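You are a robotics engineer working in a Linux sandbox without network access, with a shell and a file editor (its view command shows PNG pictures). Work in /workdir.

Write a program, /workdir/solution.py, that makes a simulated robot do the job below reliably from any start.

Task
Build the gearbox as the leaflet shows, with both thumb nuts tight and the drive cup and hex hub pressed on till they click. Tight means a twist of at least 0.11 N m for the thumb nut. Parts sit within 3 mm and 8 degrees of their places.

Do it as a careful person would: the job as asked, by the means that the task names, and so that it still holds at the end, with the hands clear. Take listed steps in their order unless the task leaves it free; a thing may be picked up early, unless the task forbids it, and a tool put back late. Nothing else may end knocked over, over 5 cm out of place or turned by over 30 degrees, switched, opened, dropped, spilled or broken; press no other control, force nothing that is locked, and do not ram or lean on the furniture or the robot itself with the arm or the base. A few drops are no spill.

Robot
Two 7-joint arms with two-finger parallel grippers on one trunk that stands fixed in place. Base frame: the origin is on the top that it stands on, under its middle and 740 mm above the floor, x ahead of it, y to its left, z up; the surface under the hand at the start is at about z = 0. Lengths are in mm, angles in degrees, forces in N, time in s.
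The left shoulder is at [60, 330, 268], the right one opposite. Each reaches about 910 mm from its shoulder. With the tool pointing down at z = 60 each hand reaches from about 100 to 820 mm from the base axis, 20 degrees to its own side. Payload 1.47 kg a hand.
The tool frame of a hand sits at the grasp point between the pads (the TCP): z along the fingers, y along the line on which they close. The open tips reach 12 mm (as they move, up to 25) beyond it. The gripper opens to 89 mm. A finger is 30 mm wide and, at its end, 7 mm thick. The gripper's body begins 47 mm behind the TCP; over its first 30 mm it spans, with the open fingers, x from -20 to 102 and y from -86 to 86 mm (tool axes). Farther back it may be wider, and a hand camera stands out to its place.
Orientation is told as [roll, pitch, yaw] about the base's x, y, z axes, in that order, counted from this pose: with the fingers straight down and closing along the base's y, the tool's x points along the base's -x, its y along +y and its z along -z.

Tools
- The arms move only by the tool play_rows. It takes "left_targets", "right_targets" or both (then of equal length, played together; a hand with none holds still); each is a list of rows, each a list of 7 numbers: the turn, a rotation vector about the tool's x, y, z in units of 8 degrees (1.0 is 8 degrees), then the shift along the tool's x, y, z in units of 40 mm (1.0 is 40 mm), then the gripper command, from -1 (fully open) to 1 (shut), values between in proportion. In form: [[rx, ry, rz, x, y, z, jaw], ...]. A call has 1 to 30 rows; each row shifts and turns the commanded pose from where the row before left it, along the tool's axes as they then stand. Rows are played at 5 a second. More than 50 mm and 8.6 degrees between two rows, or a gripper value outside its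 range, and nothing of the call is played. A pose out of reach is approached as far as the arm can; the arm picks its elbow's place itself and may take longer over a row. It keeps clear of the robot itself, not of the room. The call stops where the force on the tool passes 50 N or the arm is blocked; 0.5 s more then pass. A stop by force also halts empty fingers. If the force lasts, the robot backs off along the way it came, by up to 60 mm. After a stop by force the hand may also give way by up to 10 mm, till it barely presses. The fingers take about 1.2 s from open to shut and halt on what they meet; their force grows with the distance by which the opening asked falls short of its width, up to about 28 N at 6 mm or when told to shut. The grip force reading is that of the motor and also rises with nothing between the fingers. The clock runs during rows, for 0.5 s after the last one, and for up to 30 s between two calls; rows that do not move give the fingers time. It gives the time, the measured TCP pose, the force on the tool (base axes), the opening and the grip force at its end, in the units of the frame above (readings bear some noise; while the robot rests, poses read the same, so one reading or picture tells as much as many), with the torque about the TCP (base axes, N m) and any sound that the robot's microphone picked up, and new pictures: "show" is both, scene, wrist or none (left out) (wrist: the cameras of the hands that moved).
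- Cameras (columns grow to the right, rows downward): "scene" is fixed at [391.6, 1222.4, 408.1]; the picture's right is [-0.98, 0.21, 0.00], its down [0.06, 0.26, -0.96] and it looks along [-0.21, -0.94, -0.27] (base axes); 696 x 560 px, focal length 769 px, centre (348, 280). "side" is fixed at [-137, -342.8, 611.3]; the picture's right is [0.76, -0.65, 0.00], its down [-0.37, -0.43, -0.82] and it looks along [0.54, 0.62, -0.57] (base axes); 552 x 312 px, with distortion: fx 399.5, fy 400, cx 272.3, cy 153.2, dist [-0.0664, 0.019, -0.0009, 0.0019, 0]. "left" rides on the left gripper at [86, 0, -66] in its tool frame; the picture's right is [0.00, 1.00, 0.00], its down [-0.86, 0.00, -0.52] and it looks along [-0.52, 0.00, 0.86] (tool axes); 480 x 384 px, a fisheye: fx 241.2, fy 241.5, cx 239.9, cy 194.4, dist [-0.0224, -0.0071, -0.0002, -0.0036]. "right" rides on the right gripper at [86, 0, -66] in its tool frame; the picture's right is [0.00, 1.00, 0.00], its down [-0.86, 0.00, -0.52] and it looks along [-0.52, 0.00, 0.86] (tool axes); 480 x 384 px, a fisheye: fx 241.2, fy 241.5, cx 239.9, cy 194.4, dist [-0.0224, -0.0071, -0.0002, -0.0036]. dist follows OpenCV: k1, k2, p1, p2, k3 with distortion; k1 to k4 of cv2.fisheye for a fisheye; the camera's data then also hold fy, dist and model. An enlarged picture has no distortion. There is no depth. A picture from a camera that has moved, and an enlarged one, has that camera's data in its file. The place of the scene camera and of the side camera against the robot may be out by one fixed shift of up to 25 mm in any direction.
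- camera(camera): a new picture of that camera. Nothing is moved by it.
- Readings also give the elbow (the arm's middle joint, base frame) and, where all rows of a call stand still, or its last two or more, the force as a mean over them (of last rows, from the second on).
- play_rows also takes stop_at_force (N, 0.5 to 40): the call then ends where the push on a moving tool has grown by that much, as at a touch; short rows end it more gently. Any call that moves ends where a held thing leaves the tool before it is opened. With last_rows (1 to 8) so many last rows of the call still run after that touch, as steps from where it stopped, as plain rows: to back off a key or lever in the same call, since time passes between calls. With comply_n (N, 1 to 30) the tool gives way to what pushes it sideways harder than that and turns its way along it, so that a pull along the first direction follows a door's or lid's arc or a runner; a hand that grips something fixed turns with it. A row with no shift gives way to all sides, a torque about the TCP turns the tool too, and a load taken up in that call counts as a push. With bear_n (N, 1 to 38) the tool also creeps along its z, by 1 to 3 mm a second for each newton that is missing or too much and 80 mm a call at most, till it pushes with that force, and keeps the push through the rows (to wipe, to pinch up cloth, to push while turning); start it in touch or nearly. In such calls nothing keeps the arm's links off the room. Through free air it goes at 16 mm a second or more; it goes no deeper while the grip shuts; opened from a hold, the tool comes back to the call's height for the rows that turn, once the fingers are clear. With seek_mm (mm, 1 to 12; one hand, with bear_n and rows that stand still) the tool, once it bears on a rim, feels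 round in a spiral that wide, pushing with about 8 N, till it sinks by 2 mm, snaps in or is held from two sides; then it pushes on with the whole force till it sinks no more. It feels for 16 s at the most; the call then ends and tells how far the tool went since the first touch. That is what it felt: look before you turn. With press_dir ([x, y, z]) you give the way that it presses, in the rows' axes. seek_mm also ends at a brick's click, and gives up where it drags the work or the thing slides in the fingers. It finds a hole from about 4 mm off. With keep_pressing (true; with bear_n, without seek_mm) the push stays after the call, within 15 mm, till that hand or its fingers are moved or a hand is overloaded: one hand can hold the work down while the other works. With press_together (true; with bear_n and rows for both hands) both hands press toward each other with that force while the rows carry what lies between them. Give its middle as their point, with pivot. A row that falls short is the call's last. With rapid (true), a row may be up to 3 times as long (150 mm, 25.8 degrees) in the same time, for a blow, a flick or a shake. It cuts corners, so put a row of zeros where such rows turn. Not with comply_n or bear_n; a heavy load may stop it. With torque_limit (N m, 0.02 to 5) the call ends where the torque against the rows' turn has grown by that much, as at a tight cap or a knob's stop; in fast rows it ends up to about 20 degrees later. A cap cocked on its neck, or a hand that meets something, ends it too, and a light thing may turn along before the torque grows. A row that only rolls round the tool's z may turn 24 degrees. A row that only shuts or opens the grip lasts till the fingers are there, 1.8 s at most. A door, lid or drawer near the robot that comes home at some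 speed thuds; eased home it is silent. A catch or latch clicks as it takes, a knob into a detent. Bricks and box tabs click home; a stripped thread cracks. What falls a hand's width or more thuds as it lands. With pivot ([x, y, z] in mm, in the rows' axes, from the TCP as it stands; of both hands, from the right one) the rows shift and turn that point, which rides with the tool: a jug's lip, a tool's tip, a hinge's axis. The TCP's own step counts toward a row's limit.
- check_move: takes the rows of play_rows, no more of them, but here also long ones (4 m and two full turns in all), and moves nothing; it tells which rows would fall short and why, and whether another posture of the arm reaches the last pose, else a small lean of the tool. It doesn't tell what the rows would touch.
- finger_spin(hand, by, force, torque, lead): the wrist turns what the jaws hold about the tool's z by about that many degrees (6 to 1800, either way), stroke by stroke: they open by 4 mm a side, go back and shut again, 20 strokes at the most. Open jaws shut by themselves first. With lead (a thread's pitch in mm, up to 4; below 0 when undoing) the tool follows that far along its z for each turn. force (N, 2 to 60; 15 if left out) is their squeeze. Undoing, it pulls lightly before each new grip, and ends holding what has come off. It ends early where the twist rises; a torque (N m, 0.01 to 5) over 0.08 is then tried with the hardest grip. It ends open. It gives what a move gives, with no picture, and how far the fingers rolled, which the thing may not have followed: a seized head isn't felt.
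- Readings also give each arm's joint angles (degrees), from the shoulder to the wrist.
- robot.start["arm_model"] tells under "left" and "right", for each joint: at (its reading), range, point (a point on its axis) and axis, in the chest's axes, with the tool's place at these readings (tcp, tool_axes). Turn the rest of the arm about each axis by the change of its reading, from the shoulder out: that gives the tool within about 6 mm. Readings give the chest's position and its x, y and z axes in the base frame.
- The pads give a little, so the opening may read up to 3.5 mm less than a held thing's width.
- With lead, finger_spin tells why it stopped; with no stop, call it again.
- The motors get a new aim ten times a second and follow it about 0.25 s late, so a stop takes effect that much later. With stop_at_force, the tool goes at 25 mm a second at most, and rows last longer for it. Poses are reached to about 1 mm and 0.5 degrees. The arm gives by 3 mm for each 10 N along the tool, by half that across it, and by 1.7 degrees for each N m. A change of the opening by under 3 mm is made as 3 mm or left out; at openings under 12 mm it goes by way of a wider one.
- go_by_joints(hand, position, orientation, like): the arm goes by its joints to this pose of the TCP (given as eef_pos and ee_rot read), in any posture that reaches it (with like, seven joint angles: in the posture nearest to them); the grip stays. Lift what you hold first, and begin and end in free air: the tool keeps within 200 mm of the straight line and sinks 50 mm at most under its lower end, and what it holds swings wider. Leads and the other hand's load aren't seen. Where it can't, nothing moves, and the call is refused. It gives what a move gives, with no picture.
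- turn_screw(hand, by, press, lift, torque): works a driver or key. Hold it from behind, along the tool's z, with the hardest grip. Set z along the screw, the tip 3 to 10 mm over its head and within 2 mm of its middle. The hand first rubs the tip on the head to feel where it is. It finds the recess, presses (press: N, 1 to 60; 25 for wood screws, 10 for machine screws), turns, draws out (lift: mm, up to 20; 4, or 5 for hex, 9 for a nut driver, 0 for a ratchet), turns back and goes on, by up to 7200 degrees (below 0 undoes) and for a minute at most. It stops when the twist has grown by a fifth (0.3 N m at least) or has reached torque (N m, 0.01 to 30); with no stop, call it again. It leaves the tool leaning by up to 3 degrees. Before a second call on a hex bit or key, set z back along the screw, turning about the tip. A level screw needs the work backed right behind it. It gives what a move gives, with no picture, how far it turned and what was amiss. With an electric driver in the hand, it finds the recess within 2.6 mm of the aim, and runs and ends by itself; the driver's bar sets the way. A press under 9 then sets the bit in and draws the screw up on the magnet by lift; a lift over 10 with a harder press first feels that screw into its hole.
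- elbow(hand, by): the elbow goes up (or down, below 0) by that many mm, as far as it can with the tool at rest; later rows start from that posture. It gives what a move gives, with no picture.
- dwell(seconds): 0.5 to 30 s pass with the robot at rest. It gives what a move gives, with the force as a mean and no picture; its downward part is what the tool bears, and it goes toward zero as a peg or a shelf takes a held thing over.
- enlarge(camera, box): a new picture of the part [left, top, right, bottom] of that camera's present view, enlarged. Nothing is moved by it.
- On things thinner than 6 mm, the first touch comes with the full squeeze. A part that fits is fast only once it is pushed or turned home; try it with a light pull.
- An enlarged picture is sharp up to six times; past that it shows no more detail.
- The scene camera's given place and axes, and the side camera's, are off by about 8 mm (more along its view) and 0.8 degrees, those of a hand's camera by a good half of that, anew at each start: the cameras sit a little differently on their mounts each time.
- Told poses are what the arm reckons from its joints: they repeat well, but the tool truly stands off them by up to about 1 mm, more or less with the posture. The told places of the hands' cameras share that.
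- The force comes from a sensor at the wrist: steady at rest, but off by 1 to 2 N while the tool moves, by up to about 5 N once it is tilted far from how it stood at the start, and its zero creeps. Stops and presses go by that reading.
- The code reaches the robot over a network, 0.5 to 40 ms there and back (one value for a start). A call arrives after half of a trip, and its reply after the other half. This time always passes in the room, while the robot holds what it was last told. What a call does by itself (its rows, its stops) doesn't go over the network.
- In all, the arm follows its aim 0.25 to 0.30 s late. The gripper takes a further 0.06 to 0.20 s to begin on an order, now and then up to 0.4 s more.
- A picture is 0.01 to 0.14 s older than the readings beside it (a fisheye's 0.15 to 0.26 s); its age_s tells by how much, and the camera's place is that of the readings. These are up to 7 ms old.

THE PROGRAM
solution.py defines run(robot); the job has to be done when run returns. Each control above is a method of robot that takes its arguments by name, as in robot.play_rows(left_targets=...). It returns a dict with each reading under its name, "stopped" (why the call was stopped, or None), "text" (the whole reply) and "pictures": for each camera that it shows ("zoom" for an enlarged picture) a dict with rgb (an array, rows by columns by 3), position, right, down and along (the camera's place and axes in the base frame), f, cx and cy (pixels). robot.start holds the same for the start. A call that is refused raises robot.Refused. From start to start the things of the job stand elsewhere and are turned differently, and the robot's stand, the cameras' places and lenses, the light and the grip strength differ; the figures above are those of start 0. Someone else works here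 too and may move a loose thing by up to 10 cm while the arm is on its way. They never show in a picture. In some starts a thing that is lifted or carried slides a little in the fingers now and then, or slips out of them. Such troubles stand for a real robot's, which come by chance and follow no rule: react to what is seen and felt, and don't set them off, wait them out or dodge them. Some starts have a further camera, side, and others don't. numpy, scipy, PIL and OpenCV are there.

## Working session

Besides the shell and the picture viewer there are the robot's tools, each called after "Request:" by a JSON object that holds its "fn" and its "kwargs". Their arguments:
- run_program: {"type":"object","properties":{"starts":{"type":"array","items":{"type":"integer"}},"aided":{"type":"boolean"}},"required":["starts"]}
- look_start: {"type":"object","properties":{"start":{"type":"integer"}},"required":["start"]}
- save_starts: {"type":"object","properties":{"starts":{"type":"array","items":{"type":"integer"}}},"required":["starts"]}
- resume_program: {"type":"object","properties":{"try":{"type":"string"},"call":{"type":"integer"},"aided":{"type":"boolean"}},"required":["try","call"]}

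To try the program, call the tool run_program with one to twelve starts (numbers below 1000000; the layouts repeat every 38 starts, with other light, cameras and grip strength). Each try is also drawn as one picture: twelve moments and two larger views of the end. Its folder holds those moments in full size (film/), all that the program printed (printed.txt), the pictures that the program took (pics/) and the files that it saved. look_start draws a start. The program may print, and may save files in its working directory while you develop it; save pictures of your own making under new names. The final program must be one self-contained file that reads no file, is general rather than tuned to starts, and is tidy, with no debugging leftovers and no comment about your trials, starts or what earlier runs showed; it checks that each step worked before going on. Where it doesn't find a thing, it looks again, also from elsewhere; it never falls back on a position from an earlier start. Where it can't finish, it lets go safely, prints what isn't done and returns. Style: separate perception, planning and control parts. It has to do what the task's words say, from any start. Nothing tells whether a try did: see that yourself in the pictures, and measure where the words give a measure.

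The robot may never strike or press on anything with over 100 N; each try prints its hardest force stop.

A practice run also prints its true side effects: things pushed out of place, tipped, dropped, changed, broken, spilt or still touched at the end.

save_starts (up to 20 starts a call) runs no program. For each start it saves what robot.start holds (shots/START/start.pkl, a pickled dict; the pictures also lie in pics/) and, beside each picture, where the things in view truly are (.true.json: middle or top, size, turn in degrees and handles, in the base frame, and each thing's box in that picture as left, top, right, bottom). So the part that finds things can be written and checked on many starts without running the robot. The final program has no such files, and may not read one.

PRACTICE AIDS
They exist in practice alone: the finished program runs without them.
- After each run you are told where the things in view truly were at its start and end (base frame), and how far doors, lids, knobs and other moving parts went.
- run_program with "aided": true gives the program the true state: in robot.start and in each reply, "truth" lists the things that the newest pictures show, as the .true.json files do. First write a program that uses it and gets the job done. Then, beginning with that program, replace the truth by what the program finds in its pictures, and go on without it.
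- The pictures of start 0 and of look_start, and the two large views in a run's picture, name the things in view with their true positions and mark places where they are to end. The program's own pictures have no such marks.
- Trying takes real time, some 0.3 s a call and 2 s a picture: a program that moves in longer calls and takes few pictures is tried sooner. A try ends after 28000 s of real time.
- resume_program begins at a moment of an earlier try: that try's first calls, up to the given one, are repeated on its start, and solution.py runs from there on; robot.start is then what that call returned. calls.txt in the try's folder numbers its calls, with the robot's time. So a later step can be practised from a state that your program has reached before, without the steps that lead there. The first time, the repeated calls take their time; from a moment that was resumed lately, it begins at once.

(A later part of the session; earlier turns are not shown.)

```bash
cd /workdir; cat src/15_kit.py src/27_bench.py src/25_chart.py
```

```text
@dataclass(frozen=True)
class Colour:
    """Ranges of hue (degrees), saturation, and brightness against the bench around."""
    hue: tuple
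    saturation: tuple
    brightness: tuple

    def likeness(self, rgb, around):
        """From 0 to 1: how well each pixel has this colour, given the grey of the bench around it."""
        def within(values, bounds, softness):
            return np.clip(1 + np.minimum(values - bounds[0], bounds[1] - values) / softness, 0, 1)

        hue, saturation, _ = cv2.split(cv2.cvtColor(rgb / 255, cv2.COLOR_RGB2HSV))
        middle = np.mean(self.hue)
        return (within(middle + wrap(hue - middle), self.hue, 10) * within(saturation, self.saturation, 0.1)
                * within(rgb.mean(axis=2) / (around + 0.5), self.brightness, 0.25))


@dataclass(frozen=True)
class Section:
    """A stretch of a part that can be gripped, with the heights and yaws that the pads may have."""
    foot: float
    top: float
    width: float
    heights: tuple
    cost: float = 0.0
    x: float = 0.0
    yaws: tuple = (0,)


@dataclass(frozen=True, eq=False)
class Kind:
    """A kind of part.

    plain is its shape without fine detail. It looks the same after a turn by period, and if it
    is round, its turn does not matter. rests are the tilts at which it can lie on a flat top.
    """
    name: str
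    colour: Colour
    shape: Shape
    plain: Shape
    period: float = 0.0
    round: bool = True
    rests: tuple = (0,)
    sections: tuple = ()
    count: int = 1

    @cached_property
    def heart(self):
        """The middle of its wide pieces, where its colour shows most."""
        solids = self.plain.solids
        return np.average([(*solid.at, (solid.foot + solid.top) / 2) for solid in solids], axis=0,
                          weights=[solid.radius ** 4 * (solid.top - solid.foot) for solid in solids])

    @cached_property
    def flesh(self):
        """Points on it and inside it."""
        return np.vstack([self.heart + (self.plain.hull - self.heart) * scale
                          for scale in ((1, 1, 1), (0.5, 0.5, 1), (0.5, 0.5, 0))])

    def resting(self, tilt, yaw, heart):
        """Its pose at this tilt and yaw, on the level and with its heart above this point."""
        turned = turn("yz", (tilt, yaw))
        lowest = apply(turned, self.shape.hull)[:, 2].min()
        return pose(np.subtract(heart, np.r_[apply(turned, self.heart)[:2], lowest])) @ turned


def gear(name, colour, length, wheels, rests, sections):
    core = [Column(4, 0, length, (1, 1)), Column(6, 6.5, 27.1)]
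    shape = Shape(core + [Column(toothed(teeth), foot, top) for teeth, foot, top in wheels])
    plain = Shape(core + [Column(0.625 * teeth + 0.7, foot, top) for teeth, foot, top in wheels])
    return Kind(name, colour, shape, plain, 360 / wheels[0][0], rests=rests, sections=sections)


def simple(name, colour, shape, **more):
    return Kind(name, colour, shape, shape, **more)


IN, MIDDLE, OUT = AXES = (-31.25, 0.0, 31.25)
STUDS = (-60.0, 66.1)
PEGS = [(x, y) for x in (-42, 0, 42) for y in (-21, 21)]
RACK_SHOULDER = 13.0
LOBES = [(-50.95, 18.1), (0.1, 28.15), (31.3, 29.15), (58.4, 17.0)]
OUTLINE = hull_of([(x, 0, radius) for x, radius in LOBES])
ORANGE = Colour((6, 28), (0.55, 1), (1.2, 9))

BASE = simple(
    "base", Colour((165, 225), (0.05, 0.3), (1.35, 9)),
    Shape([Column(OUTLINE, 0, 10, (0, 0.5))]
          + [Column(2.45, 10, 53.9, (0, 0.95), (x, 0)) for x in STUDS],
          [Column(11.16, 5, 10, (0, 0.8), (x, 0)) for x in AXES]),
    round=False, sections=(Section(0, 10, 57.5, (6.5,), 0, 15, (0, 180)),
                           *(Section(10, 53, 4.9, (24,), 3, x, range(0, 360, 20)) for x in STUDS)))
COVER = simple(
    "cover", Colour((185, 225), (0.6, 1), (0.8, 9)),
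    Shape([Column(OUTLINE, 0, 33, (0, 0.5))],
          [Column(11.2, 27.6, 33, (0, 0.8), (x, 0)) for x in AXES]
          + [Column(5.1, 25.2, 27.7, at=(x, 0)) for x in AXES]
          + [Column(2.8, 25.2, 33, (0, 0.85), (x, 0)) for x in STUDS]
          + [Column(hull_of([(x, 0, radius - 3) for x, radius in LOBES]), -0.01, 25.21)]),
    round=False, sections=(Section(0, 33, 57.5, (20,), 0, 15, (0, 180)),))
BEARING = simple(
    "bearing", Colour((-25, 35), (0.1, 0.55), (1.2, 9)),
    Shape([Column(11, 0, 7, (0.5, 0.5))], [Column(4, 0, 7, (0.7, 0.7))],
          [ring(radius, z) for radius in (6.25, 9.35) for z in (0, 7)]),
    rests=(0, 90), sections=(Section(0, 7, 22, (7,)),), count=6)
INPUT = gear("input gear", Colour((42, 70), (0.45, 1), (0.8, 9)), 55, [(16, 8.4, 16.4)],
             (0, 101), (Section(28, 55, 8, (44, 36)), Section(17, 27, 12, (22.5,), 0.5)))
CLUSTER = gear("cluster gear", Colour((0, 360), (0, 0.17), (1.4, 9)), 42,
               [(34, 8.4, 16.4), (14, 16.4, 25.4)], (0, 26, 127),
               (Section(28, 42, 8, (34, 38)), Section(8.4, 16.4, 43, (12.4,), 2.0)))
OUTPUT = gear("output gear", Colour((115, 162), (0.45, 1), (0.8, 9)), 55, [(36, 17.4, 25.4)],
              (0, 40, 125), (Section(28, 55, 8, (44, 36)), Section(17.4, 25.4, 45.5, (21.4,), 2.0)))
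NUT = simple(
    "thumb nut", Colour((35, 65), (0.35, 0.9), (1.1, 9)),
    Shape([Column(5.3, 0, 4), Column(8.65, 4, 13, (0.2, 0.45))], [Column(2.8, 0, 13, (0.5, 0.5))]),
    rests=(0, 180, 90), sections=(Section(4, 13, 17.7, (9, 6.5, 4)),), count=2)
CUP_GROOVES = [ring(7.9, z) for z in (16.4, 19.7)]
CUP = Kind(
    "drive cup", Colour((-28, 2), (0.55, 1), (0.5, 9)),
    Shape([Column(7.9, 0, 26, (0.3, 0.3))],
          [Column(4.14, 0, 12, (0.9, 0)), Column(box(9, 2.15), 19.9, 26.01)],
          CUP_GROOVES + [upright_line(corner, 20, 26) for corner in box(7.6, 2.15)]),
    Shape([Column(7.9, 0, 26, (0.3, 0.3))], [Column(4.14, 0, 12, (0.9, 0))], CUP_GROOVES),
    180, rests=(0, 90, 180), sections=(Section(0, 26, 15.8, (19, 13, 8)),))
HUB = simple(
    "hex hub", Colour((0, 360), (0, 1), (0, 0.6)),
    Shape([Column(7.9, 0, 16, (0.3, 0)), Column(polygon(6, 9.75)[::-1, ::-1], 16, 24, (0.5, 0.5))],
          [Column(4.14, 0, 12, (0.9, 0))]),
    period=60, rests=(0, 88, 180),
    sections=(Section(16, 24, 19.3, (19,)), Section(0, 16, 15.8, (8,), 1.0)))
BEARING_RACK = simple(
    "bearing rack", ORANGE,
    Shape([Column(rounded_box(61, 40, 7.5), 0, 6, (0, 0.5))]
          + [Column(7, 6, RACK_SHOULDER, at=peg, drawn=False) for peg in PEGS]
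          + [Column(3.5, RACK_SHOULDER, 17, at=peg, drawn=False) for peg in PEGS]),
    period=180, round=False)
GEAR_RACK = simple("gear rack", ORANGE, Shape([Column(rounded_box(82, 25, 7.5), 0, 11, (0, 0.5))]),
                   period=180, round=False)
KINDS = (COVER, BASE, BEARING_RACK, GEAR_RACK, OUTPUT, CLUSTER, INPUT, CUP, NUT, HUB, BEARING)


@dataclass(frozen=True)
class Seat:
    """A part's place on the base, with the heights of its foot on the way in.

    The part may first touch at meet. The hand lowers it toward lowest, till it pushes with
    force, and may let go once it is under enough. Left alone, it then stays at home.
    """
    name: str
    kind: Kind
    x: float
    meet: float
    enough: float
    lowest: float
    home: float
    force: float = 4.0

    @property
    def highest(self):
        """The height above which a part has not gone in: nuts and caps are still to be driven down."""
        return self.meet - 2 if self.kind in (NUT, CUP, HUB) else self.home + 2.2

    def pose(self, height=None):
        return shift(self.x, 0, self.home if height is None else height)


AXIS_NAMES = dict(zip(AXES, ("IN", "middle", "OUT")))
LOWER_BEARINGS = [Seat(f"{AXIS_NAMES[x]} bearing in the base", BEARING, x, 10, 8.8, 5.5, 5) for x in AXES]
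GEARS = [Seat(kind.name, kind, x, 12, 8, 5, 5.5) for kind, x in zip((INPUT, CLUSTER, OUTPUT), AXES)]
LID = Seat("cover", COVER, 0, 35.5, 13, 9.5, 10, 6.0)
NUTS = [Seat(f"{end} thumb nut", NUT, x, 54, 51.5, 47, 47.6, 3.0) for end, x in zip(("IN", "OUT"), STUDS)]
UPPER_BEARINGS = [Seat(f"{AXIS_NAMES[x]} bearing in the cover", BEARING, x, 47.5 if x == MIDDLE else 60.5,
                       41.8, 38.5, 37.6) for x in AXES]
CAPS = [Seat(kind.name, kind, x, 60.5, 56, 50, 51, 6.0) for kind, x in ((CUP, IN), (HUB, OUT))]
SEATS = LOWER_BEARINGS + GEARS + [LID] + NUTS + UPPER_BEARINGS + CAPS
NUT_WIDTH, NUT_SEATED, NUT_PITCH, NUT_TWIST = 17.7, 43.0, 0.8, 0.11
CAP_PRESSED = 44.6

LEAFLET_WIDTH = 420.0
LEAFLET = Shape([Column([(0, 0), (196, 0), (196, 150), (140, 268), (132, 268)],
                        -LEAFLET_WIDTH / 2, LEAFLET_WIDTH / 2)])


SURE, CERTAIN = 0.4, 0.56


@dataclass(eq=False)
class Thing:
    """A loose thing on the bench, and how well it matched the picture in which it was found."""
    kind: Kind
    pose: np.ndarray
    score: float = 1.0


class Bench:
    """What is known of the bench: the loose things, the leaflets, and what is built on the base."""

    def __init__(self):
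        self.things, self.ghosts, self.leaflets = [], [], []
        self.built = {}
        self.assembly = BASE
        self.span = None

    @property
    def base(self):
        return next(iter(self.all(BASE)), None)

    def all(self, kind):
        return [thing for thing in self.things if thing.kind is kind]

    def model(self, kind):
        """The kind as it now looks: the base bears what is built on it."""
        return self.assembly if kind is BASE else kind

    def heart(self, thing):
        return apply(thing.pose, self.model(thing.kind).heart)

    def missing(self, kind):
        return kind.count - len(self.all(kind)) - sum(seat.kind is kind for seat in self.built)

    def build(self, seat, height):
        """Notes the height of the foot of the part in this seat, or with None that it is empty."""
        self.built = {other: z for other, z in {**self.built, seat: height}.items() if z is not None}
        stack = self.stack()
        self.assembly = replace(BASE, shape=stack, plain=stack, colour=(COVER if LID in self.built else BASE).colour)

    def adopt(self, seat):
        """Notes a loose part as built in if it already stands in this seat, and tells whether one does."""
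        for thing in self.all(seat.kind):
            found = inverse(self.base.pose @ seat.pose(0)) @ thing.pose
            if np.hypot(*found[:2, 3]) < 2 and seat.home - 8 < found[2, 3] < seat.highest and tilt_of(found) < 6:
                self.things.remove(thing)
                self.build(seat, seat.home)
                return True
        return False

    def stack(self, without=None):
        """The shape of the base with the parts on it; those that can lean or turn are not drawn."""
        left_out = [without] + LOWER_BEARINGS * (LID in self.built)
        return Stack([(BASE.shape, np.zeros(3), True)]
                     + [(seat.kind.plain, seat.pose(z)[:3, 3], seat.kind in (BEARING, COVER))
                        for seat, z in self.built.items() if seat not in left_out])

    def note_span(self):
        """Notes the stretch of the bench that the kit takes up."""
        ys = [self.heart(thing)[1] for thing in self.things] + list(self.span or ())
        self.span = (min(ys), max(ys))

    def supports(self, kind, eye, point):
        """The heights on which a part that is seen along this line may rest."""
        if kind is BASE or not kind.sections:
            return [0.0]
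        heights, floor = {0.0, RACK_SHOULDER * (kind is BEARING)}, 0.0
        for thing in self.things:
            if not thing.kind.round and thing.kind is not kind and tilt_of(thing.pose) < 5:
                for solid in self.model(thing.kind).plain.solids:
                    inset = solid.inset(apply(inverse(thing.pose), on_ray(eye, point, solid.top + 5)))
                    if solid.radius > 5.5 and inset > -6:
                        heights.add(solid.top)
                        floor = max(floor, solid.top * (inset > 10))
        heights = {height for height in heights if height >= floor}
        for seat in SEATS if self.base else ():
            place = (self.base.pose @ seat.pose())[:3, 3]
            if seat.kind is kind and distance(on_ray(eye, point, seat.home + kind.heart[2]), place) < 12 + kind.heart[2]:
                heights.add(seat.home)
        return sorted(heights, reverse=True)

    def misfit(self, kind, where):
        """How far a part at this pose would stick into something else, or float above everything."""
        points = apply(where, kind.flesh)
        return abs(np.max([-points[:, 2]] + [self.model(thing.kind).plain.depth(apply(inverse(thing.pose), points))
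                                             for thing in self.things if thing.kind is not kind]))

    def note(self, thing):
        """Notes a thing that was seen, unless it is known. Where one proved false, it takes a better match."""
        def are_there(things):
            return sum(other.kind is thing.kind and distance(self.heart(other), self.heart(thing)) < thing.kind.shape.size
                       for other in things)

        built = [Thing(seat.kind, self.base.pose @ seat.pose(z)) for seat, z in self.built.items() if self.base]
        needed = min(SURE + 0.06 * are_there(self.ghosts), CERTAIN)
        if self.missing(thing.kind) and not are_there(self.things + built) and thing.score > needed:
            self.things.append(thing)

    def forget(self, thing):
        self.things.remove(thing)
        self.ghosts.append(thing)

    def near(self, thing, kinds):
        """The other things of these kinds that stand close to a thing."""
        hull = apply(thing.pose, thing.kind.plain.hull)
        return [other for other in self.things if other.kind in kinds and other is not thing
                and Obstacle(other.kind.plain, other.pose).gap(hull, np.inf).min() < 25]

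    def loose(self, without=None):
        return [Obstacle(self.model(thing.kind).plain, thing.pose, 0.0 if thing.kind is BASE else 1.0)
                for thing in self.things if thing is not without]

    def furniture(self):
        return [Obstacle(LEAFLET, leaflet, 6.0) for leaflet in self.leaflets] + TRUNK

    def unknown(self):
        """The room that the hands keep out of, since no picture has shown it to be empty."""
        far = 1500.0
        low, high = self.span or ((self.heart(self.base)[1] + way * 60 for way in (-1, 1)) if self.base else (0, 0))
        blocks = [((-far, high + 110, 0), (far, far, 145)), ((-far, -far, 0), (far, low - 160, 145)),
                  ((-far, -far, 0), (far, min(-455, low - 450), far)), ((735, -far, 0), (far, far, far))]
        if not self.span:
            blocks.append(((-far, -far, 0), (far, far, 70 if self.base else 145)))
        if not self.leaflets:
            blocks.append(((425, -far, 0), (far, far, 280)))
        return [Obstacle(Block(*corners)) for corners in blocks]


class Chart:
    """A wide picture laid flat on the bench, where things are spotted by their colour."""
    CELL = 2.0

    def __init__(self, view):
        self.eye = view.eye
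        x, y = np.meshgrid(np.arange(-60, 660, self.CELL), self.eye[1] + np.arange(-520, 520, self.CELL),
                           indexing="ij")
        self.points = np.dstack([x, y, 0 * x])
        pixels = view.project(self.points)
        self.rgb = view.sample(pixels)
        self.seen = view.inside(pixels) & (np.linalg.norm(pixels - view.centre, axis=2) < view.focal[0])

    def spots(self, kind):
        """Points of the bench behind which a thing of this kind may show; the likeliest come first."""
        radius = max(solid.radius for solid in kind.plain.solids) / self.CELL
        around = cv2.medianBlur(self.rgb.mean(axis=2).astype(np.uint8), 2 * int(np.clip(2.5 * radius, 14, 60)) + 1)
        likeness = (self.seen * kind.colour.likeness(self.rgb, around)).astype(np.float32)
        patch = (cv2.GaussianBlur(likeness, (0, 0), 0.55 * radius)
                 - cv2.GaussianBlur(likeness, (0, 0), 1.4 * radius))
        peaks = (patch == ndimage.maximum_filter(patch, int(2 * radius) + 1)) & (patch > 0.06)
        return self.points[peaks][np.argsort(-patch[peaks])]

    def leaflets(self):
        """The poses of the leaflets, from the straight edges at which they stand on the bench."""
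        back = int(np.searchsorted(self.points[:, 0, 0], 400))
        cool = np.log(self.rgb[back:, :, 1:].sum(axis=2) + 10)
        pale = self.rgb.min(axis=2) > 0.7 * self.rgb.max(axis=2)
        paper = (cool[4:] - cool[:-4] > 0.35) & (pale & self.seen)[back + 4:]
        paper = ndimage.binary_opening(paper, np.ones((1, 5)))
        columns = np.flatnonzero(paper.any(axis=0))
        front = self.points[back + 3 + paper.argmax(axis=0)[columns], columns, :2]
        poses = []
        while len(front) * self.CELL > 160:
            runs = []
            for slope in np.tan(np.radians(np.arange(-12, 12.5, 0.75))):
                offsets = front[:, 0] - slope * front[:, 1]
                near = np.abs(offsets - offsets[:, None]) < 3
                line = front[near[near.sum(axis=1).argmax()]]
                runs += np.split(line, np.flatnonzero(np.diff(line[:, 1]) > 150) + 1)
            edge = max(runs, key=len)
            if len(edge) * self.CELL < 160:
                break
            near, far = sorted(edge[[0, -1], 1], key=lambda y: abs(y - self.eye[1]))
            middle = near + np.sign(far - near) * max(LEAFLET_WIDTH, abs(far - near)) / 2
            slope, offset = np.polyfit(edge[:, 1], edge[:, 0], 1)
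            poses.append(shift(offset + slope * middle, middle)
                         @ turn("xz", (90, -np.degrees(np.arctan(slope)))))
            front = front[np.abs(front[:, 1] - middle) > LEAFLET_WIDTH / 2 + 10]
        return poses


def on_ray(eye, point, height):
    """Where the line of sight through a point passes this height."""
    return eye + (point - eye) * (height - eye[2]) / (point[2] - eye[2])
```

```bash
cd /workdir; cat tools/dev_tail.py tools/pk.py tools/ov.py tools/lg.sh tools/ed.py tools/m2.sh; ls tools runs
```

```text
# ---------------- development harness (not part of the final program) ----------------
import os, pickle, time, traceback
np.set_printoptions(suppress=True, precision=1, linewidth=200)
DEV = {"n": 0, "t0": time.time(), "k": 0}
def log(*a):
    DEV["f"].write(f"[{DEV['n']:4d} {time.time()-DEV['t0']:5.0f}s] " + " ".join(map(str, a)) + "\n"); DEV["f"].flush()
def ps(P):
    return f"{P[:3,3]} t{tilt_of(P):.1f} h{heading(P[:3,2 if tilt_of(P)>10 else 0]):.1f}"
class Spy:
    def __init__(s, robot): s.r = robot; s.Refused = robot.Refused; s.start = robot.start; s.truth = None
    def __getattr__(s, name):
        f = getattr(s.r, name)
        def g(**k):
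            DEV["n"] += 1
            t = time.time()
            try: r = f(**k)
            except s.Refused as e:
                log("REFUSED", name, {a: b for a, b in k.items() if "targets" not in a}, e); raise
            if r.get("truth"): DEV["truth"] = r["truth"]
            if name in ("camera", "enlarge"):
                p = next(iter(r["pictures"].values())); DEV["pic"] = p
                return r
            h = k.get("hand") or ("left" if "left_targets" in k else "right" if "right_targets" in k else DEV.get("h", "left")); DEV["h"] = h
            rows = k.get(h + "_targets", [])
            opt = {a: (round(b, 2) if isinstance(b, float) else b) for a, b in k.items() if "targets" not in a and a not in ("hand", "like", "position", "orientation", "seconds")}
            extra = re.findall(r"heard:[^\n]*|[^\n]*(?:short|reach)[^\n]*", r["text"])
            if name != "dwell" or DEV.get("turning"):
                log("   ", name[:5], h[0], len(rows) or "", opt or "", np.array(r[h + "_eef_pos"]), np.array(r[h + "_ee_rot"]), "w", r[h + "_grip_width"], "F", np.array(r[h + "_force"]), "Tz", r[h + "_ft_torque"][2], f"{time.time()-t:.0f}s", (r["stopped"] or "")[:90].replace("the force on the tool changed by as much as was asked", "FORCE"), extra or "", *(["|", np.array(r[other_hand(h) + "_eef_pos"]), r[other_hand(h) + "_grip_width"], "J", np.round(r[h + "_joint angles"]).astype(int)] if DEV.get("turning") else []))
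            return r
        return g
def save(tag, view, items, blockers=()):
    os.makedirs("ov", exist_ok=True)
    DEV["k"] += 1
    im = np.clip(view.rgb * 1.2, 0, 255).astype(np.uint8)
    for shape, P in items:
        try:
            _, px, _ = drawn_edges(view, shape, inverse(view.pose) @ P, blockers, 2)
            for p in px: cv2.circle(im, tuple(int(round(x * 16)) for x in p), 10, (255, 0, 255), -1, cv2.LINE_AA, 4)
        except Exception as e: pass
    name = f"ov/{DEV['n']:04d}_{tag.replace(' ', '_')}"
    cv2.imwrite(name + ".jpg", im[..., ::-1], [1, 88])
def keep(tag, **more):
    os.makedirs("pk", exist_ok=True)
    p = dict(DEV["pic"]); p["rgb"] = cv2.imencode(".png", np.asarray(p["rgb"], np.uint8))[1]
    J = DEV["job"]; B = J.bench
    pickle.dump(dict(pic=p, corr=J.eyes.corrections, things=[(t.kind.name, t.pose) for t in B.things], built={s.name: z for s, z in B.built.items()}, leaflets=B.leaflets, span=B.span,
                     arms={h: dict(tool=a.tool, joints=a.joints, width=a.width, load=a.load and (a.load.kind.name, a.load.hold.tool, a.load.hold.width)) for h, a in J.arms.items()}, truth=DEV.get("truth"), **more),
                open(f"pk/{DEV['n']:04d}_{tag.replace(' ', '_')}.pkl", "wb"))
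def wrap_(cls, name, after=None, before=None):
    f = getattr(cls, name)
    def g(self, *a, **k):
        if before: before(self, *a, **k)
        t = time.process_time()
        r = f(self, *a, **k)
        DEV["cpu"] = time.process_time() - t
        if after: after(self, r, *a, **k)
        return r
    setattr(cls, name, g)
def a_close(s, v, hand, point, radius): DEV["view"] = v
def a_wide(s, v, hand): save("wide_" + hand, v, []); keep("wide", hand=hand)
def a_identify(s, thing, hand, kinds, point, askew):
    fit = thing; kind = thing.kind; P = thing.pose
    log("identify", kind.name, hand[0], point[:2], f"{fit.score:.2f}", ps(P) if thing.score > SURE else "-", f"cpu {DEV['cpu']:.0f}")
    save(f"id_{kind.name}_{fit.score:.2f}", DEV["view"], [(s.bench.model(kind).shape, P)]); keep("id", hand=hand, kind=kind.name, point=point)
def b_measure(s, hand, thing): DEV["was"] = thing.pose.copy()
def a_measure(s, r, hand, thing):
    v, fit = r
    log("measure", thing.kind.name, hand[0], f"{fit.score:.2f}", ps(fit.pose), "moved", fit.pose[:3, 3] - DEV["was"][:3, 3])
    save(f"me_{thing.kind.name}_{fit.score:.2f}", v, [(s.bench.model(thing.kind).shape, fit.pose)], s.blockers(v, s.bench.heart(thing), 60, thing)); keep("me", hand=hand, kind=thing.kind.name, was=DEV["was"])
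def a_load(s, P, hand):
    arm = s.arms[hand]; G = arm.tool @ inverse(arm.load.hold.tool); m = arm.load.model
    log("load", arm.load.kind.name, f"{DEV['fit'].score:.2f}", *([None] if P is None else ["raw/used", *[apply(inverse(arm.tool), apply(Q, m.shape.middle)) - apply(inverse(arm.tool), apply(G, m.shape.middle)) for Q in (DEV["fit"].pose, P)], round(angle_between(P[:3, 2], G[:3, 2]), 1)]))
    save(f"lo_{arm.load.kind.name}_{DEV['fit'].score:.2f}", DEV["view"], [(m.shape, DEV["fit"].pose)], fingers(arm.tool, arm.load.hold.width)); keep("lo", hand=hand)
def a_seated(s, z, hand, seat):
    fit = best_of(DEV["fits"]); f = inverse(s.bench.base.pose) @ fit.pose
    log("seated", seat.name, z and round(z, 2), f"{fit.score:.2f}", f[:3, 3] - (seat.x, 0, 0), f"t{tilt_of(f):.1f}")
    save(f"se_{seat.kind.name}_{fit.score:.2f}", DEV["view"], [(seat.kind.shape, fit.pose)], [(s.bench.stack(without=seat), s.bench.base.pose)]); keep("se", hand=hand, seat=seat.name)
_recognise = recognise
def recognise(*a, **k):
    DEV["fit"] = _recognise(*a, **k); DEV.setdefault("fits", []).append(DEV["fit"]); return DEV["fit"]
_cc = camera_correction
def camera_correction(s):
    r = _cc(s); log("calibration", np.round(six_of(r[0]), 2).tolist(), ps(r[1]), f"miss {r[2]:.1f}"); return r
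wrap_(Eyes, "close", a_close); wrap_(Eyes, "wide", a_wide); wrap_(Eyes, "identify", a_identify, lambda s, *a: DEV.__setitem__("fits", [])); wrap_(Eyes, "measure", a_measure, b_measure)
wrap_(Eyes, "check_load", a_load); wrap_(Eyes, "seated_height", a_seated, lambda s, *a: DEV.__setitem__("fits", []))
wrap_(Eyes, "find_leaflets", lambda s, r, h: log("leaflets", [l[:2, 3] for l in s.bench.leaflets]))
wrap_(Job, "attempt", lambda s, r, name, step: log("DONE" if r else "GIVEN UP", name), lambda s, name, step: log("STEP", name))
wrap_(Job, "close_on", None, lambda s, stop, w, what: log("close_on", what, stop.hand, stop.at.tool[:3, 3], f"lean {leans_of(stop.at.tool[None])[0]:.0f} cost {stop.cost:.1f}"))
wrap_(Job, "lower", lambda s, r, arm, seat, stop: log("lower", seat.name, r, f"foot {(arm.tool @ inverse(arm.load.hold.tool))[2,3]:.1f}"))
def print(*a):
    log("PRINT", *a); DEV.setdefault("printed", []).append(" ".join(map(str, a)))
    if sum(p.startswith("tighten") for p in DEV["printed"]) >= 3: raise RuntimeError("dev abort")
_run_down = Job.run_down
def run_down(s, stop, arc):
    if SKIP_NUTS:
        s.close_on(stop, NUT_WIDTH, "the thumb nut"); s.arms[stop.hand].play(rolls(20, 20)); return
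    DEV["turning"] = 1; _run_down(s, stop, arc); DEV["turning"] = 0
Job.run_down = run_down
def run(robot):
    import builtins
    DEV["f"] = open("log.txt", "w")
    try:
        J = DEV["job"] = Job.__new__(Job); J.__init__(Spy(robot))
        if SKIP_NUTS:
            t = Job.tighten
            J.steps = [(n, (lambda s=s: s() or True) if n.startswith("tighten") else s) for n, s in J.steps if SKIP_NUTS == 1 or not n.startswith("tighten")]
        if UNTIL: J.steps = J.steps[:UNTIL]
        J.run()
    except Exception:
        log(traceback.format_exc()); builtins.print(traceback.format_exc()[-300:])
    P = DEV.get("printed", [])
    builtins.print(f"{time.time()-DEV['t0']:.0f}s {DEV['n']} calls; {len(P)-1} troubles;", *(p[:110] for p in P[-2:]))
import sys; sys.path.insert(0,'/workdir/tools')
from vis import *
S=load(); np.set_printoptions(suppress=True,precision=2,linewidth=200)
KN={k.name:k for k in S.KINDS}; SN={s.name:s for s in S.SEATS}
class FakeArm:
    def __init__(s,d):
        s.tool,s.joints,s.width=d['tool'],d['joints'],d['width']
        s.load=d['load'] and S.Load(KN[d['load'][0]],KN[d['load'][0]],S.Hold(d['load'][1],d['load'][2]))
    shapes=S.Arm.shapes
def get(f):
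    d=pickle.load(open(f,'rb')); d['pic']['rgb']=cv2.imdecode(d['pic']['rgb'],1); return d
def eyes(d):
    B=S.Bench(); B.things=[S.Thing(KN[k],P) for k,P in d['things']]; B.leaflets=d['leaflets']; B.span=d['span']
    for n,z in d['built'].items(): B.build(SN[n],z)
    E=S.Eyes(None,{h:FakeArm(a) for h,a in d['arms'].items()},B); E.corrections=dict(d['corr'])
    E.close=lambda h,p,r:E.view(h,d['pic']); E.wide=lambda h:E.view(h,d['pic'])
    return E
def files(run,pat='*'): return sorted(glob.glob(f'/workdir/runs/{run}/pk/{pat}.pkl'))
def ps(P): return f"{P[:3,3]} tilt {S.tilt_of(P):.1f} xhead {S.heading(P[:3,0]):.1f}"
import sys,glob,cv2,numpy as np
run=sys.argv[1]; cols=int(sys.argv[2]); size=int(sys.argv[3])
fs=[f for a in sys.argv[4:] for f in sorted(glob.glob(f'/workdir/runs/{run}/ov/{int(a):04d}_*'))]
ims=[]
for f in fs:
    i=cv2.imread(f); s=size/max(i.shape[:2]); i=cv2.resize(i,None,fx=s,fy=s,interpolation=cv2.INTER_AREA)
    i=np.pad(i,((0,size-i.shape[0]),(0,size-i.shape[1]),(0,0))); cv2.putText(i,f.split('/')[-1][:-4],(4,16),0,0.5,(0,255,255),1); ims.append(i)
while len(ims)%cols: ims.append(np.zeros_like(ims[0]))
cv2.imwrite('/workdir/v/a.png',np.vstack([np.hstack(ims[k:k+cols]) for k in range(0,len(ims),cols)]))
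#!/bin/bash
# lg.sh run [from] [to] : the log without the moves; with a 4th argument, with them
awk -v a=${2:-0} -v b=${3:-99999} -v m=${4:-0} '{n=substr($0,2,4)+0} n>=a&&n<=b&&(m||$0!~/s\]     /)&&$0!~/s\] DONE/' /workdir/runs/$1/log.txt | sed -E 's/^\[ *([0-9]+) +([0-9]+)s\]/\1/; s/ +/ /g; s/\[ /[/g; s/ \]/]/g; s/stop_at_force/saf/; s/\. /.0 /g; s/; the comm.*//' | cut -c1-170
def sub(f,a,b,n=1):
    f='/workdir/'+f; s=open(f).read(); assert s.count(a)>=1,(f,a); assert n==0 or s.count(a)==n,('many',s.count(a),a); open(f,'w').write(s.replace(a,b))
def block(f,start,end,new):
    f='/workdir/'+f; s=open(f).read(); assert s.count(start)==1,(s.count(start),start); i=s.index(start); j=s.index(end,i+len(start)) if end else len(s); open(f,'w').write(s[:i]+new+s[j:])
cd /workdir; A=(); B=(); k=0; for n in "$@"; do if ((k++%2)); then A+=($n); else B+=($n); fi; done
(python tools/mock.py ${A[@]} > /tmp/m1.txt 2>&1 & python tools/mock.py ${B[@]} > /tmp/m2.txt 2>&1; wait); cut -c1-260 /tmp/m1.txt /tmp/m2.txt | grep -v "^Not done\|^The gearbox\|!! rows" | uniq
runs:
003_start0
004_start3
005_start9
006_start9
007_start9
008_start9
009_start9
010_start9
011_start0
011_start1
011_start12
011_start16
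011_start2
011_start22
011_start25
011_start3
011_start31
011_start36
011_start37
011_start5
012_start9
013_start9
014_start9
015_start9
016_start9
017_start9
018_start9
019_start39
019_start42
019_start45
019_start49
019_start51
019_start56
019_start57
019_start59
019_start64
019_start65
019_start70
019_start73
020_start6
020_start8
021_start6
022_start6
022_start8
023_start38
023_start47
024_start16
025_start39
025_start41
026_start16
027_start79
027_start80

tools:
b.sh
d1.pkl
dev_tail.py
dimfit.py
drop.py
ed.py
exp_main.py
lay.py
lg.sh
lib0.py
lib1.py
m2.sh
mock.py
mont.py
ov.py
pk.py
pm.py
t_dim.py
t_rec.py
t_spot.py
tg.sh
vis.py
why.py
```

```bash
cd /workdir; grep -n "would meet\|robot's body" runs/027_start79/log.txt | head -3 | cut -c1-400; tools/lg.sh 027_start79 | grep -n "close_on" | cut -c1-150 | tail -32; cat tools/why.py | head -30; cat src/10_solids.py | sed -n 1,264p
```

```text
451:[ 443  1941s]     play_ l 17 {'stop_at_force': 5} [118.7 249.4 108.6] [ -0.1 -29.6 135.2] w 34.0 F [ 0.4 -0.6 -0.6] Tz 0.02 2s  ["left hand out of reach, approached as far as the arm can: row 4 (row 4: the arm would meet the robot's body; short by 4.0 mm and 0.0 degrees)"]
460:[ 451  1954s]     play_ l 17 {'stop_at_force': 5} [118.9 249.1 107.6] [  0.2 -29.7 104.7] w 33.7 F [ 0.3 -0.5 -0.6] Tz 0.04 3s  ["left hand out of reach, approached as far as the arm can: row 5 (row 5: the arm would meet the robot's body; short by 5.0 mm and 0.0 degrees)"]
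469:[ 459  1969s]     play_ l 17 {'stop_at_force': 5} [118.4 249.2 108.7] [ -0.1 -29.7 135. ] w 33.7 F [ 0.4 -0.4 -0.4] Tz 0.02 3s  ["left hand out of reach, approached as far as the arm can: row 4 (row 4: the arm would meet the robot's body; short by 4.0 mm and 0.0 degrees)"]
41:71 close_on the bearing right [163.5 165.6 40.8] lean 0 cost 3.1
50:89 close_on the bearing right [162.1 208.0 44.] lean 30 cost 2.4
59:113 close_on the bearing left [120.6 164.6 43.9] lean 30 cost 1.8
71:137 close_on the input gear left [85.2 39.1 63.9] lean 15 cost 3.5
79:154 close_on the cluster gear left [21.7 146.5 51.7] lean 30 cost 3.4
83:170 close_on the cluster gear left [358.8 59.4 54.5] lean 0 cost 0.4
91:190 close_on the output gear right [308.6 -275.2 64.6] lean 0 cost 0.7
99:212 close_on the cover left [337.0 285.2 37.2] lean 1 cost 0.7
107:230 close_on the thumb nut left [346.4 -22.2 29.9] lean 0 cost 0.4
115:251 close_on the gearbox right [246.7 36.8 73.2] lean 35 cost 1.9
117:258 close_on the thumb nut left [300.2 152.7 76.4] lean 0 cost 0.5
122:300 close_on the thumb nut right [322.6 -191.8 29.9] lean 0 cost 0.6
126:314 close_on the thumb nut right [339.2 0.2 29.9] lean 0 cost 0.5
134:334 close_on the gearbox left [308.9 161.6 73.3] lean 60 cost 3.1
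136:341 close_on the thumb nut right [248.4 38.0 76.4] lean 0 cost 0.2
142:387 close_on the bearing left [161.2 249.7 44.] lean 30 cost 1.8
149:410 close_on the bearing left [119.6 207.1 43.9] lean 30 cost 1.7
164:442 close_on the bearing left [119.1 249.1 43.9] lean 30 cost 2.3
168:450 close_on the bearing left [119.2 249.0 43.9] lean 30 cost 2.3
172:458 close_on the bearing left [118.7 249.4 43.9] lean 30 cost 5.3
176:466 close_on the bearing left [118.9 249.1 43.9] lean 30 cost 5.3
180:474 close_on the bearing left [118.9 249.4 43.9] lean 30 cost 8.3
184:482 close_on the bearing left [118.9 248.9 44.] lean 30 cost 8.3
188:491 close_on the bearing left [115.4 243.4 43.1] lean 45 cost 8.9
192:500 close_on the bearing left [119.1 249.1 43.9] lean 30 cost 11.3
196:508 close_on the bearing left [118.9 249.1 44.] lean 30 cost 11.3
200:517 close_on the bearing left [115.1 243.5 43.1] lean 45 cost 11.9
204:526 close_on the bearing left [118.9 249.2 43.9] lean 30 cost 14.3
208:534 close_on the bearing left [118.9 249.0 43.9] lean 30 cost 14.3
212:543 close_on the bearing left [115.1 243.6 43.1] lean 45 cost 14.9
216:552 close_on the bearing left [119.0 249.3 43.9] lean 30 cost 17.3
"""why.py layout kindname [tilts]: what stops the takes of a part."""
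import sys; sys.path.insert(0,'/workdir/tools')
from mock import *
from collections import Counter
n=int(sys.argv[1]); np.random.seed(n); R,J,W,log=make(n); P=J.planner; J.attempt(*J.steps[0])
def name(o):
    for t in J.bench.things:
        if t.pose is o.pose: return t.kind.name
    if o.shape is S.LEAFLET: return 'leaflet'
    if o.shape is S.ARM_STAND: return 'stand'
    if o in S.TRUNK: return 'trunk'
    return type(o.shape).__name__+(str(np.round(o.shape.middle).astype(int)) if isinstance(o.shape,S.Block) else '')
def why(hand,tools,width,opening,obs):
    out=Counter(); balls=S.hand_balls(opening,width); K=J.arms[hand].kinematics
    names=['top']+[name(o) for o in obs]
    for T in tools:
        if S.leans_of(T[None])[0]>S.MOST_TILT: continue
        L=S.leeway(balls.at(np.array([S.shift(z=l)@T for l in (0,7,16,30,50,S.LIFT)])),obs).min(axis=1)
        if L.min()<1: out[f'hand:{names[L.argmin()]}']+=1; continue
        q,ok=K.solve(T[None])
        if not ok[0]: out[f'ik j{np.argmin(np.minimum(q[0]-K.low,K.high-q[0]))+1}' if K.slack(q)[0]<12 else 'far']+=1; continue
        A=P.arm_leeway(hand,q,balls.at(T[None]),obs)[:,0]
        if A.min()<1: out['arm:'+(['top']+[name(o) for o in obs if o is not K.stand]+['own'])[A.argmin()]]+=1; continue
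        s=P.stops(hand,T[None],width,opening,obs); out[f'ok{s[0].cost:.0f}' if s else 'above']+=1
    return dict(out)
if __name__=='__main__':
  for t in [t for t in J.bench.things if sys.argv[2] in t.kind.name and t.kind.sections][:int(sys.argv[3]) if len(sys.argv)>3 else 1]:
    print(t.kind.name,t.pose[:3,3],'tilt',S.tilt_of(t.pose),'axis',t.pose[:3,2],'leaflets',[l[:2,3] for l in J.bench.leaflets],'base',J.bench.base.pose[:2,3])
    tot={}
    for h in S.holds_of(t.kind):
# ======================================================================================
# The kit: shapes, colours, and the order of assembly
# ======================================================================================

class Column:
    """An upright solid, round or with any outline, with bevels at its foot and its top.

    As a hole, its bevels flare outward. Unless it is drawn, its edges are not looked for.
    """

    def __init__(self, section, foot, top, bevels=(0.0, 0.0), at=(0.0, 0.0), drawn=True):
        self.foot, self.top, self.bevels, self.drawn = foot, top, bevels, drawn
        self.at = np.array(at, float)
        self.corners = None if np.isscalar(section) else np.array(section, float)
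        self.radius = float(section if self.corners is None else np.hypot(*self.corners.T).max())

    @cached_property
    def table(self):
        """The signed distance to the outline on a grid, the grid's half size and its cell."""
        half = np.abs(self.corners).max(axis=0) + 2
        cell = max(0.1, half.max() / 500)
        grid = np.zeros((2 * half[::-1] / cell).astype(int) + 2, np.uint8)
        cv2.fillPoly(grid, [np.round((self.corners + half) / cell * 16).astype(np.int32)], 1, shift=4)
        inside = cv2.distanceTransform(grid, cv2.DIST_L2, 5)
        outside = cv2.distanceTransform(1 - grid, cv2.DIST_L2, 5)
        return (inside - outside - grid) * cell, half, cell

    def inset(self, points):
        """How far these points lie inside the section."""
        x, y = points[..., 0] - self.at[0], points[..., 1] - self.at[1]
        if self.corners is None:
            return self.radius - np.sqrt(x * x + y * y)
        table, half, cell = self.table
        near_x, near_y = np.clip(x, -half[0], half[0]), np.clip(y, -half[1], half[1])
        inset = table[((near_y + half[1]) / cell + 0.5).astype(int),
                      ((near_x + half[0]) / cell + 0.5).astype(int)]
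        beyond = np.sqrt((x - near_x) ** 2 + (y - near_y) ** 2)
        return np.sign(inset) * np.sqrt(inset ** 2 + beyond ** 2 - 1.7 * inset * beyond)

    def depth(self, points, hole=False):
        """How far these points lie inside the column."""
        inset = self.inset(points)
        ends = []
        for bevel, within in zip(self.bevels, (points[..., 2] - self.foot, self.top - points[..., 2])):
            if hole and bevel:
                inset = np.maximum(inset, (inset + bevel - within) * 0.7)
                within = within + 1.0
            elif bevel:
                within = np.minimum(within, (inset + within - bevel) * 0.7)
            ends.append(within)
        return np.minimum(inset, np.minimum(*ends))

    def gap(self, points):
        """How far these points lie from the column; negative inside."""
        beside = -self.inset(points)
        beyond = np.maximum(self.foot - points[..., 2], points[..., 2] - self.top)
        return (np.sqrt(np.maximum(beside, 0) ** 2 + np.maximum(beyond, 0) ** 2)
                + np.minimum(np.maximum(beside, beyond), 0))

    def rim(self, height, inward=0.0, spacing=0.8):
        """Points round the section at this height, with their tangents."""
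        if self.corners is None:
            outward = polygon(max(24, int(2 * np.pi * self.radius / spacing)), 1.0)
            xy = outward * self.radius
        else:
            sides = np.roll(self.corners, -1, axis=0) - self.corners
            counts = np.maximum(1, np.linalg.norm(sides, axis=1) / (1.5 * spacing)).astype(int)
            side = np.repeat(np.arange(len(sides)), counts)
            share = np.concatenate([(np.arange(n) + 0.5) / n for n in counts])
            xy = self.corners[side] + sides[side] * share[:, None]
            outward = unit(sides[side, ::-1] * (1, -1))
        xy = xy + self.at - inward * outward
        return np.c_[xy, np.full(len(xy), height), -outward[:, 1], outward[:, 0], 0 * xy[:, 0]]

    def edges(self, hole=False):
        rims = []
        for end, bevel, way in zip((self.foot, self.top), self.bevels, (1, -1)):
            rims.append(self.rim(end, -bevel if hole else bevel))
            if bevel >= 0.7:
                rims.append(self.rim(end + way * bevel))
        return np.vstack(rims)

    def contours(self, eye):
        """Points on the two lines along which the wall turns away from the eye."""
        toward = eye[:2] - self.at
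        away = np.hypot(*toward)
        if away < 1.05 * self.radius or not self.drawn:
            return np.empty((0, 6))
        if self.corners is None:
            angles = np.arctan2(toward[1], toward[0]) + np.arccos(self.radius / away) * np.array([-1, 1])
            sides = self.radius * np.c_[np.cos(angles), np.sin(angles)]
        else:
            bearing = self.corners @ (toward[1], -toward[0]) / ((toward - self.corners) @ toward)
            sides = self.corners[[bearing.argmin(), bearing.argmax()]]
        spacing = 0.7 / max(away / distance(eye, np.r_[self.at, self.top]), 0.3)
        return np.vstack([upright_line(self.at + side, self.foot + self.bevels[0] + 0.4,
                                       self.top - self.bevels[1], spacing) for side in sides])


class Shape:
    """A part as columns less holes, in its own frame, with z up as it is built in."""

    def __init__(self, solids, holes=(), marks=()):
        self.solids, self.holes, self.marks = solids, holes, marks
        self.hull = np.vstack([solid.rim(z, spacing=3.0)[:, :3] for solid in solids
                               for z in (solid.foot, solid.top)])
        self.middle = (self.hull.min(axis=0) + self.hull.max(axis=0)) / 2
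        self.size = float(np.linalg.norm(self.hull - self.middle, axis=1).max())

    @cached_property
    def edges(self):
        edges = np.vstack([solid.edges() for solid in self.solids if solid.drawn]
                          + [hole.edges(hole=True) for hole in self.holes] + list(self.marks))
        return edges[np.abs(self.depth(edges[:, :3])) < 0.4]

    def depth(self, points):
        """How far these points lie inside the part; negative outside."""
        depth = reduce(np.maximum, [solid.depth(points) for solid in self.solids])
        return reduce(np.minimum, [-hole.depth(points, hole=True) for hole in self.holes], depth)

    def gap(self, points):
        """How far these points lie from the part, its holes taken as filled."""
        return reduce(np.minimum, [solid.gap(points) for solid in self.solids])

    def hides(self, points, eye, margin=-0.08):
        """Which of these points the part hides from the eye."""
        way = unit(eye - points)
        closest = np.sum((self.middle - points) * way, axis=1)
        passes = np.linalg.norm(points + way * np.maximum(closest, 0)[:, None] - self.middle,
                                axis=1) < self.size + 1
        hidden = np.zeros(len(points), bool)
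        steps = np.r_[0.35, 0.7, 1.2, 2, 3, np.arange(4.5, 2 * self.size, max(2, self.size / 25))]
        first = np.maximum(closest[passes] - self.size, 0)
        samples = points[passes, None] + way[passes, None] * (first[:, None] + steps)[..., None]
        hidden[passes] = (self.depth(samples) > -margin).any(axis=1)
        return hidden

    def seen_edges(self, eye, every=1):
        """The edge points, with tangents, that show from the eye."""
        edges = np.vstack([self.edges] + [solid.contours(eye) for solid in self.solids])[::every]
        return edges[~self.hides(edges[:, :3], eye)]


class Stack(Shape):
    """Upright parts built together. A member is a shape, its offset, and whether it is drawn."""

    def __init__(self, members):
        self.members = members
        super().__init__([Column(solid.radius if solid.corners is None else solid.corners,
                                 solid.foot + at[2], solid.top + at[2], at=solid.at + at[:2])
                          for shape, at, _ in members for solid in shape.solids])

    def depth(self, points):
        return np.max([shape.depth(points - at) for shape, at, _ in self.members], axis=0)

    def hides(self, points, eye, margin=-0.08):
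        return np.any([shape.hides(points - at, eye - at, margin) for shape, at, _ in self.members],
                      axis=0)

    def seen_edges(self, eye, every=1):
        seen = []
        for member in (member for member in self.members if member[2]):
            edges = member[0].seen_edges(eye - member[1], every) + np.r_[member[1], 0, 0, 0]
            for shape, at, _ in (other for other in self.members if other is not member):
                edges = edges[~shape.hides(edges[:, :3] - at, eye - at)]
            seen.append(edges)
        return np.vstack(seen)


class Block:
    """A box along the axes, between two corners."""

    def __init__(self, low, high):
        self.middle, self.half = np.add(low, high) / 2, np.subtract(high, low) / 2
        self.size = float(np.linalg.norm(self.half))

    def gap(self, points):
        beyond = np.abs(points - self.middle) - self.half
        return np.linalg.norm(np.maximum(beyond, 0), axis=-1) + np.minimum(beyond.max(axis=-1), 0)


class Balls:
    """Balls, each with the margin that it is to keep; centres may hold many placings of them."""

    def __init__(self, centres, radii, margins):
        self.centres, self.radii, self.margins = centres, radii, margins

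    def __add__(self, other):
        return Balls(np.concatenate([self.centres, other.centres], axis=-2),
                     np.r_[self.radii, other.radii], np.r_[self.margins, other.margins])

    def at(self, poses):
        placed = self.centres @ np.swapaxes(poses[..., :3, :3], -1, -2) + poses[..., None, :3, 3]
        return Balls(placed, self.radii, self.margins)

    @cached_property
    def middle(self):
        return self.centres.reshape(-1, 3).mean(axis=0)

    @cached_property
    def size(self):
        return float((np.linalg.norm(self.centres - self.middle, axis=-1) + self.radii).max())

    def gap(self, points):
        return (cdist(points, self.centres.reshape(-1, 3)) - self.radii).min(axis=1)


@dataclass(eq=False)
class Obstacle:
    """A shape at a pose, which may truly stand off by its slack."""
    shape: object
    pose: np.ndarray = field(default_factory=pose)
    slack: float = 0.0

    def gap(self, points, exact_within):
        """How far these points lie from it; farther than exact_within, at least how far."""
        local = apply(inverse(self.pose), points)
        gap = np.linalg.norm(local - self.shape.middle, axis=-1) - self.shape.size
        near = gap < exact_within + self.slack
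        if near.any():
            gap[near] = self.shape.gap(local[near])
        return gap - self.slack


def ring(radius, height):
    return Column(radius, height, height).rim(height)


def upright_line(xy, foot, top, spacing=0.7):
    heights = np.arange(foot, top, spacing)
    line = np.tile([*xy, 0, 0, 0, 1.0], (len(heights), 1))
    line[:, 2] = heights
    return line


def polygon(sides, radius):
    angles = np.arange(sides) * 2 * np.pi / sides
    return np.c_[radius * np.cos(angles), radius * np.sin(angles)]


def box(x, y):
    return np.array([(-x, -y), (x, -y), (x, y), (-x, y)], float)


def hull_of(circles):
    """The outline drawn tight round circles (x, y, radius)."""
    points = np.vstack([polygon(48, radius) + (x, y) for x, y, radius in circles])
    return cv2.convexHull(points.astype(np.float32))[:, 0]


def rounded_box(x, y, radius):
    return hull_of([(*corner, radius) for corner in box(x - radius, y - radius)])


def toothed(teeth, module=1.25):
    """A gear's outline, with one tooth on the x axis."""
    pitch = teeth * module / 2
    flank = [(pitch - 1.25 * module, 0.9), (pitch, 0.72), (pitch + 0.95 * module, 0.3)]
    tooth = [(r, -w) for r, w in flank] + [(r, w) for r, w in flank[::-1]]
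    polar = np.array([(r, 2 * np.pi * k / teeth + w * module / r)
                      for k in range(teeth) for r, w in tooth])
    return polar[:, :1] * np.c_[np.cos(polar[:, 1]), np.sin(polar[:, 1])]
```

```bash
cd /workdir; ls runs/026_start16 old/ctx7 | head -40; head -c 1500 runs/026_start16/printed.txt; ls /tmp/*.py 2>/dev/null | head -30
```

```text
old/ctx7:
00_head.py
10_solids.py
15_kit.py
17_body.py
20_view.py
25_chart.py
27_bench.py
30_eyes.py
40_plan.py
50_arm.py
60_job.py

runs/026_start16:
calls.txt
film
film.png
log.txt
pics
printed.txt
solution.py
/tmp/c1.py
/tmp/dbg.py
/tmp/f2.py
/tmp/f3.py
/tmp/f4.py
/tmp/f5.py
/tmp/f6.py
/tmp/k.py
/tmp/l.py
/tmp/main.py
/tmp/o.py
/tmp/r1.py
/tmp/s1.py
/tmp/sol_mod.py
/tmp/t.py
/tmp/tab.py
/tmp/w2.py
```

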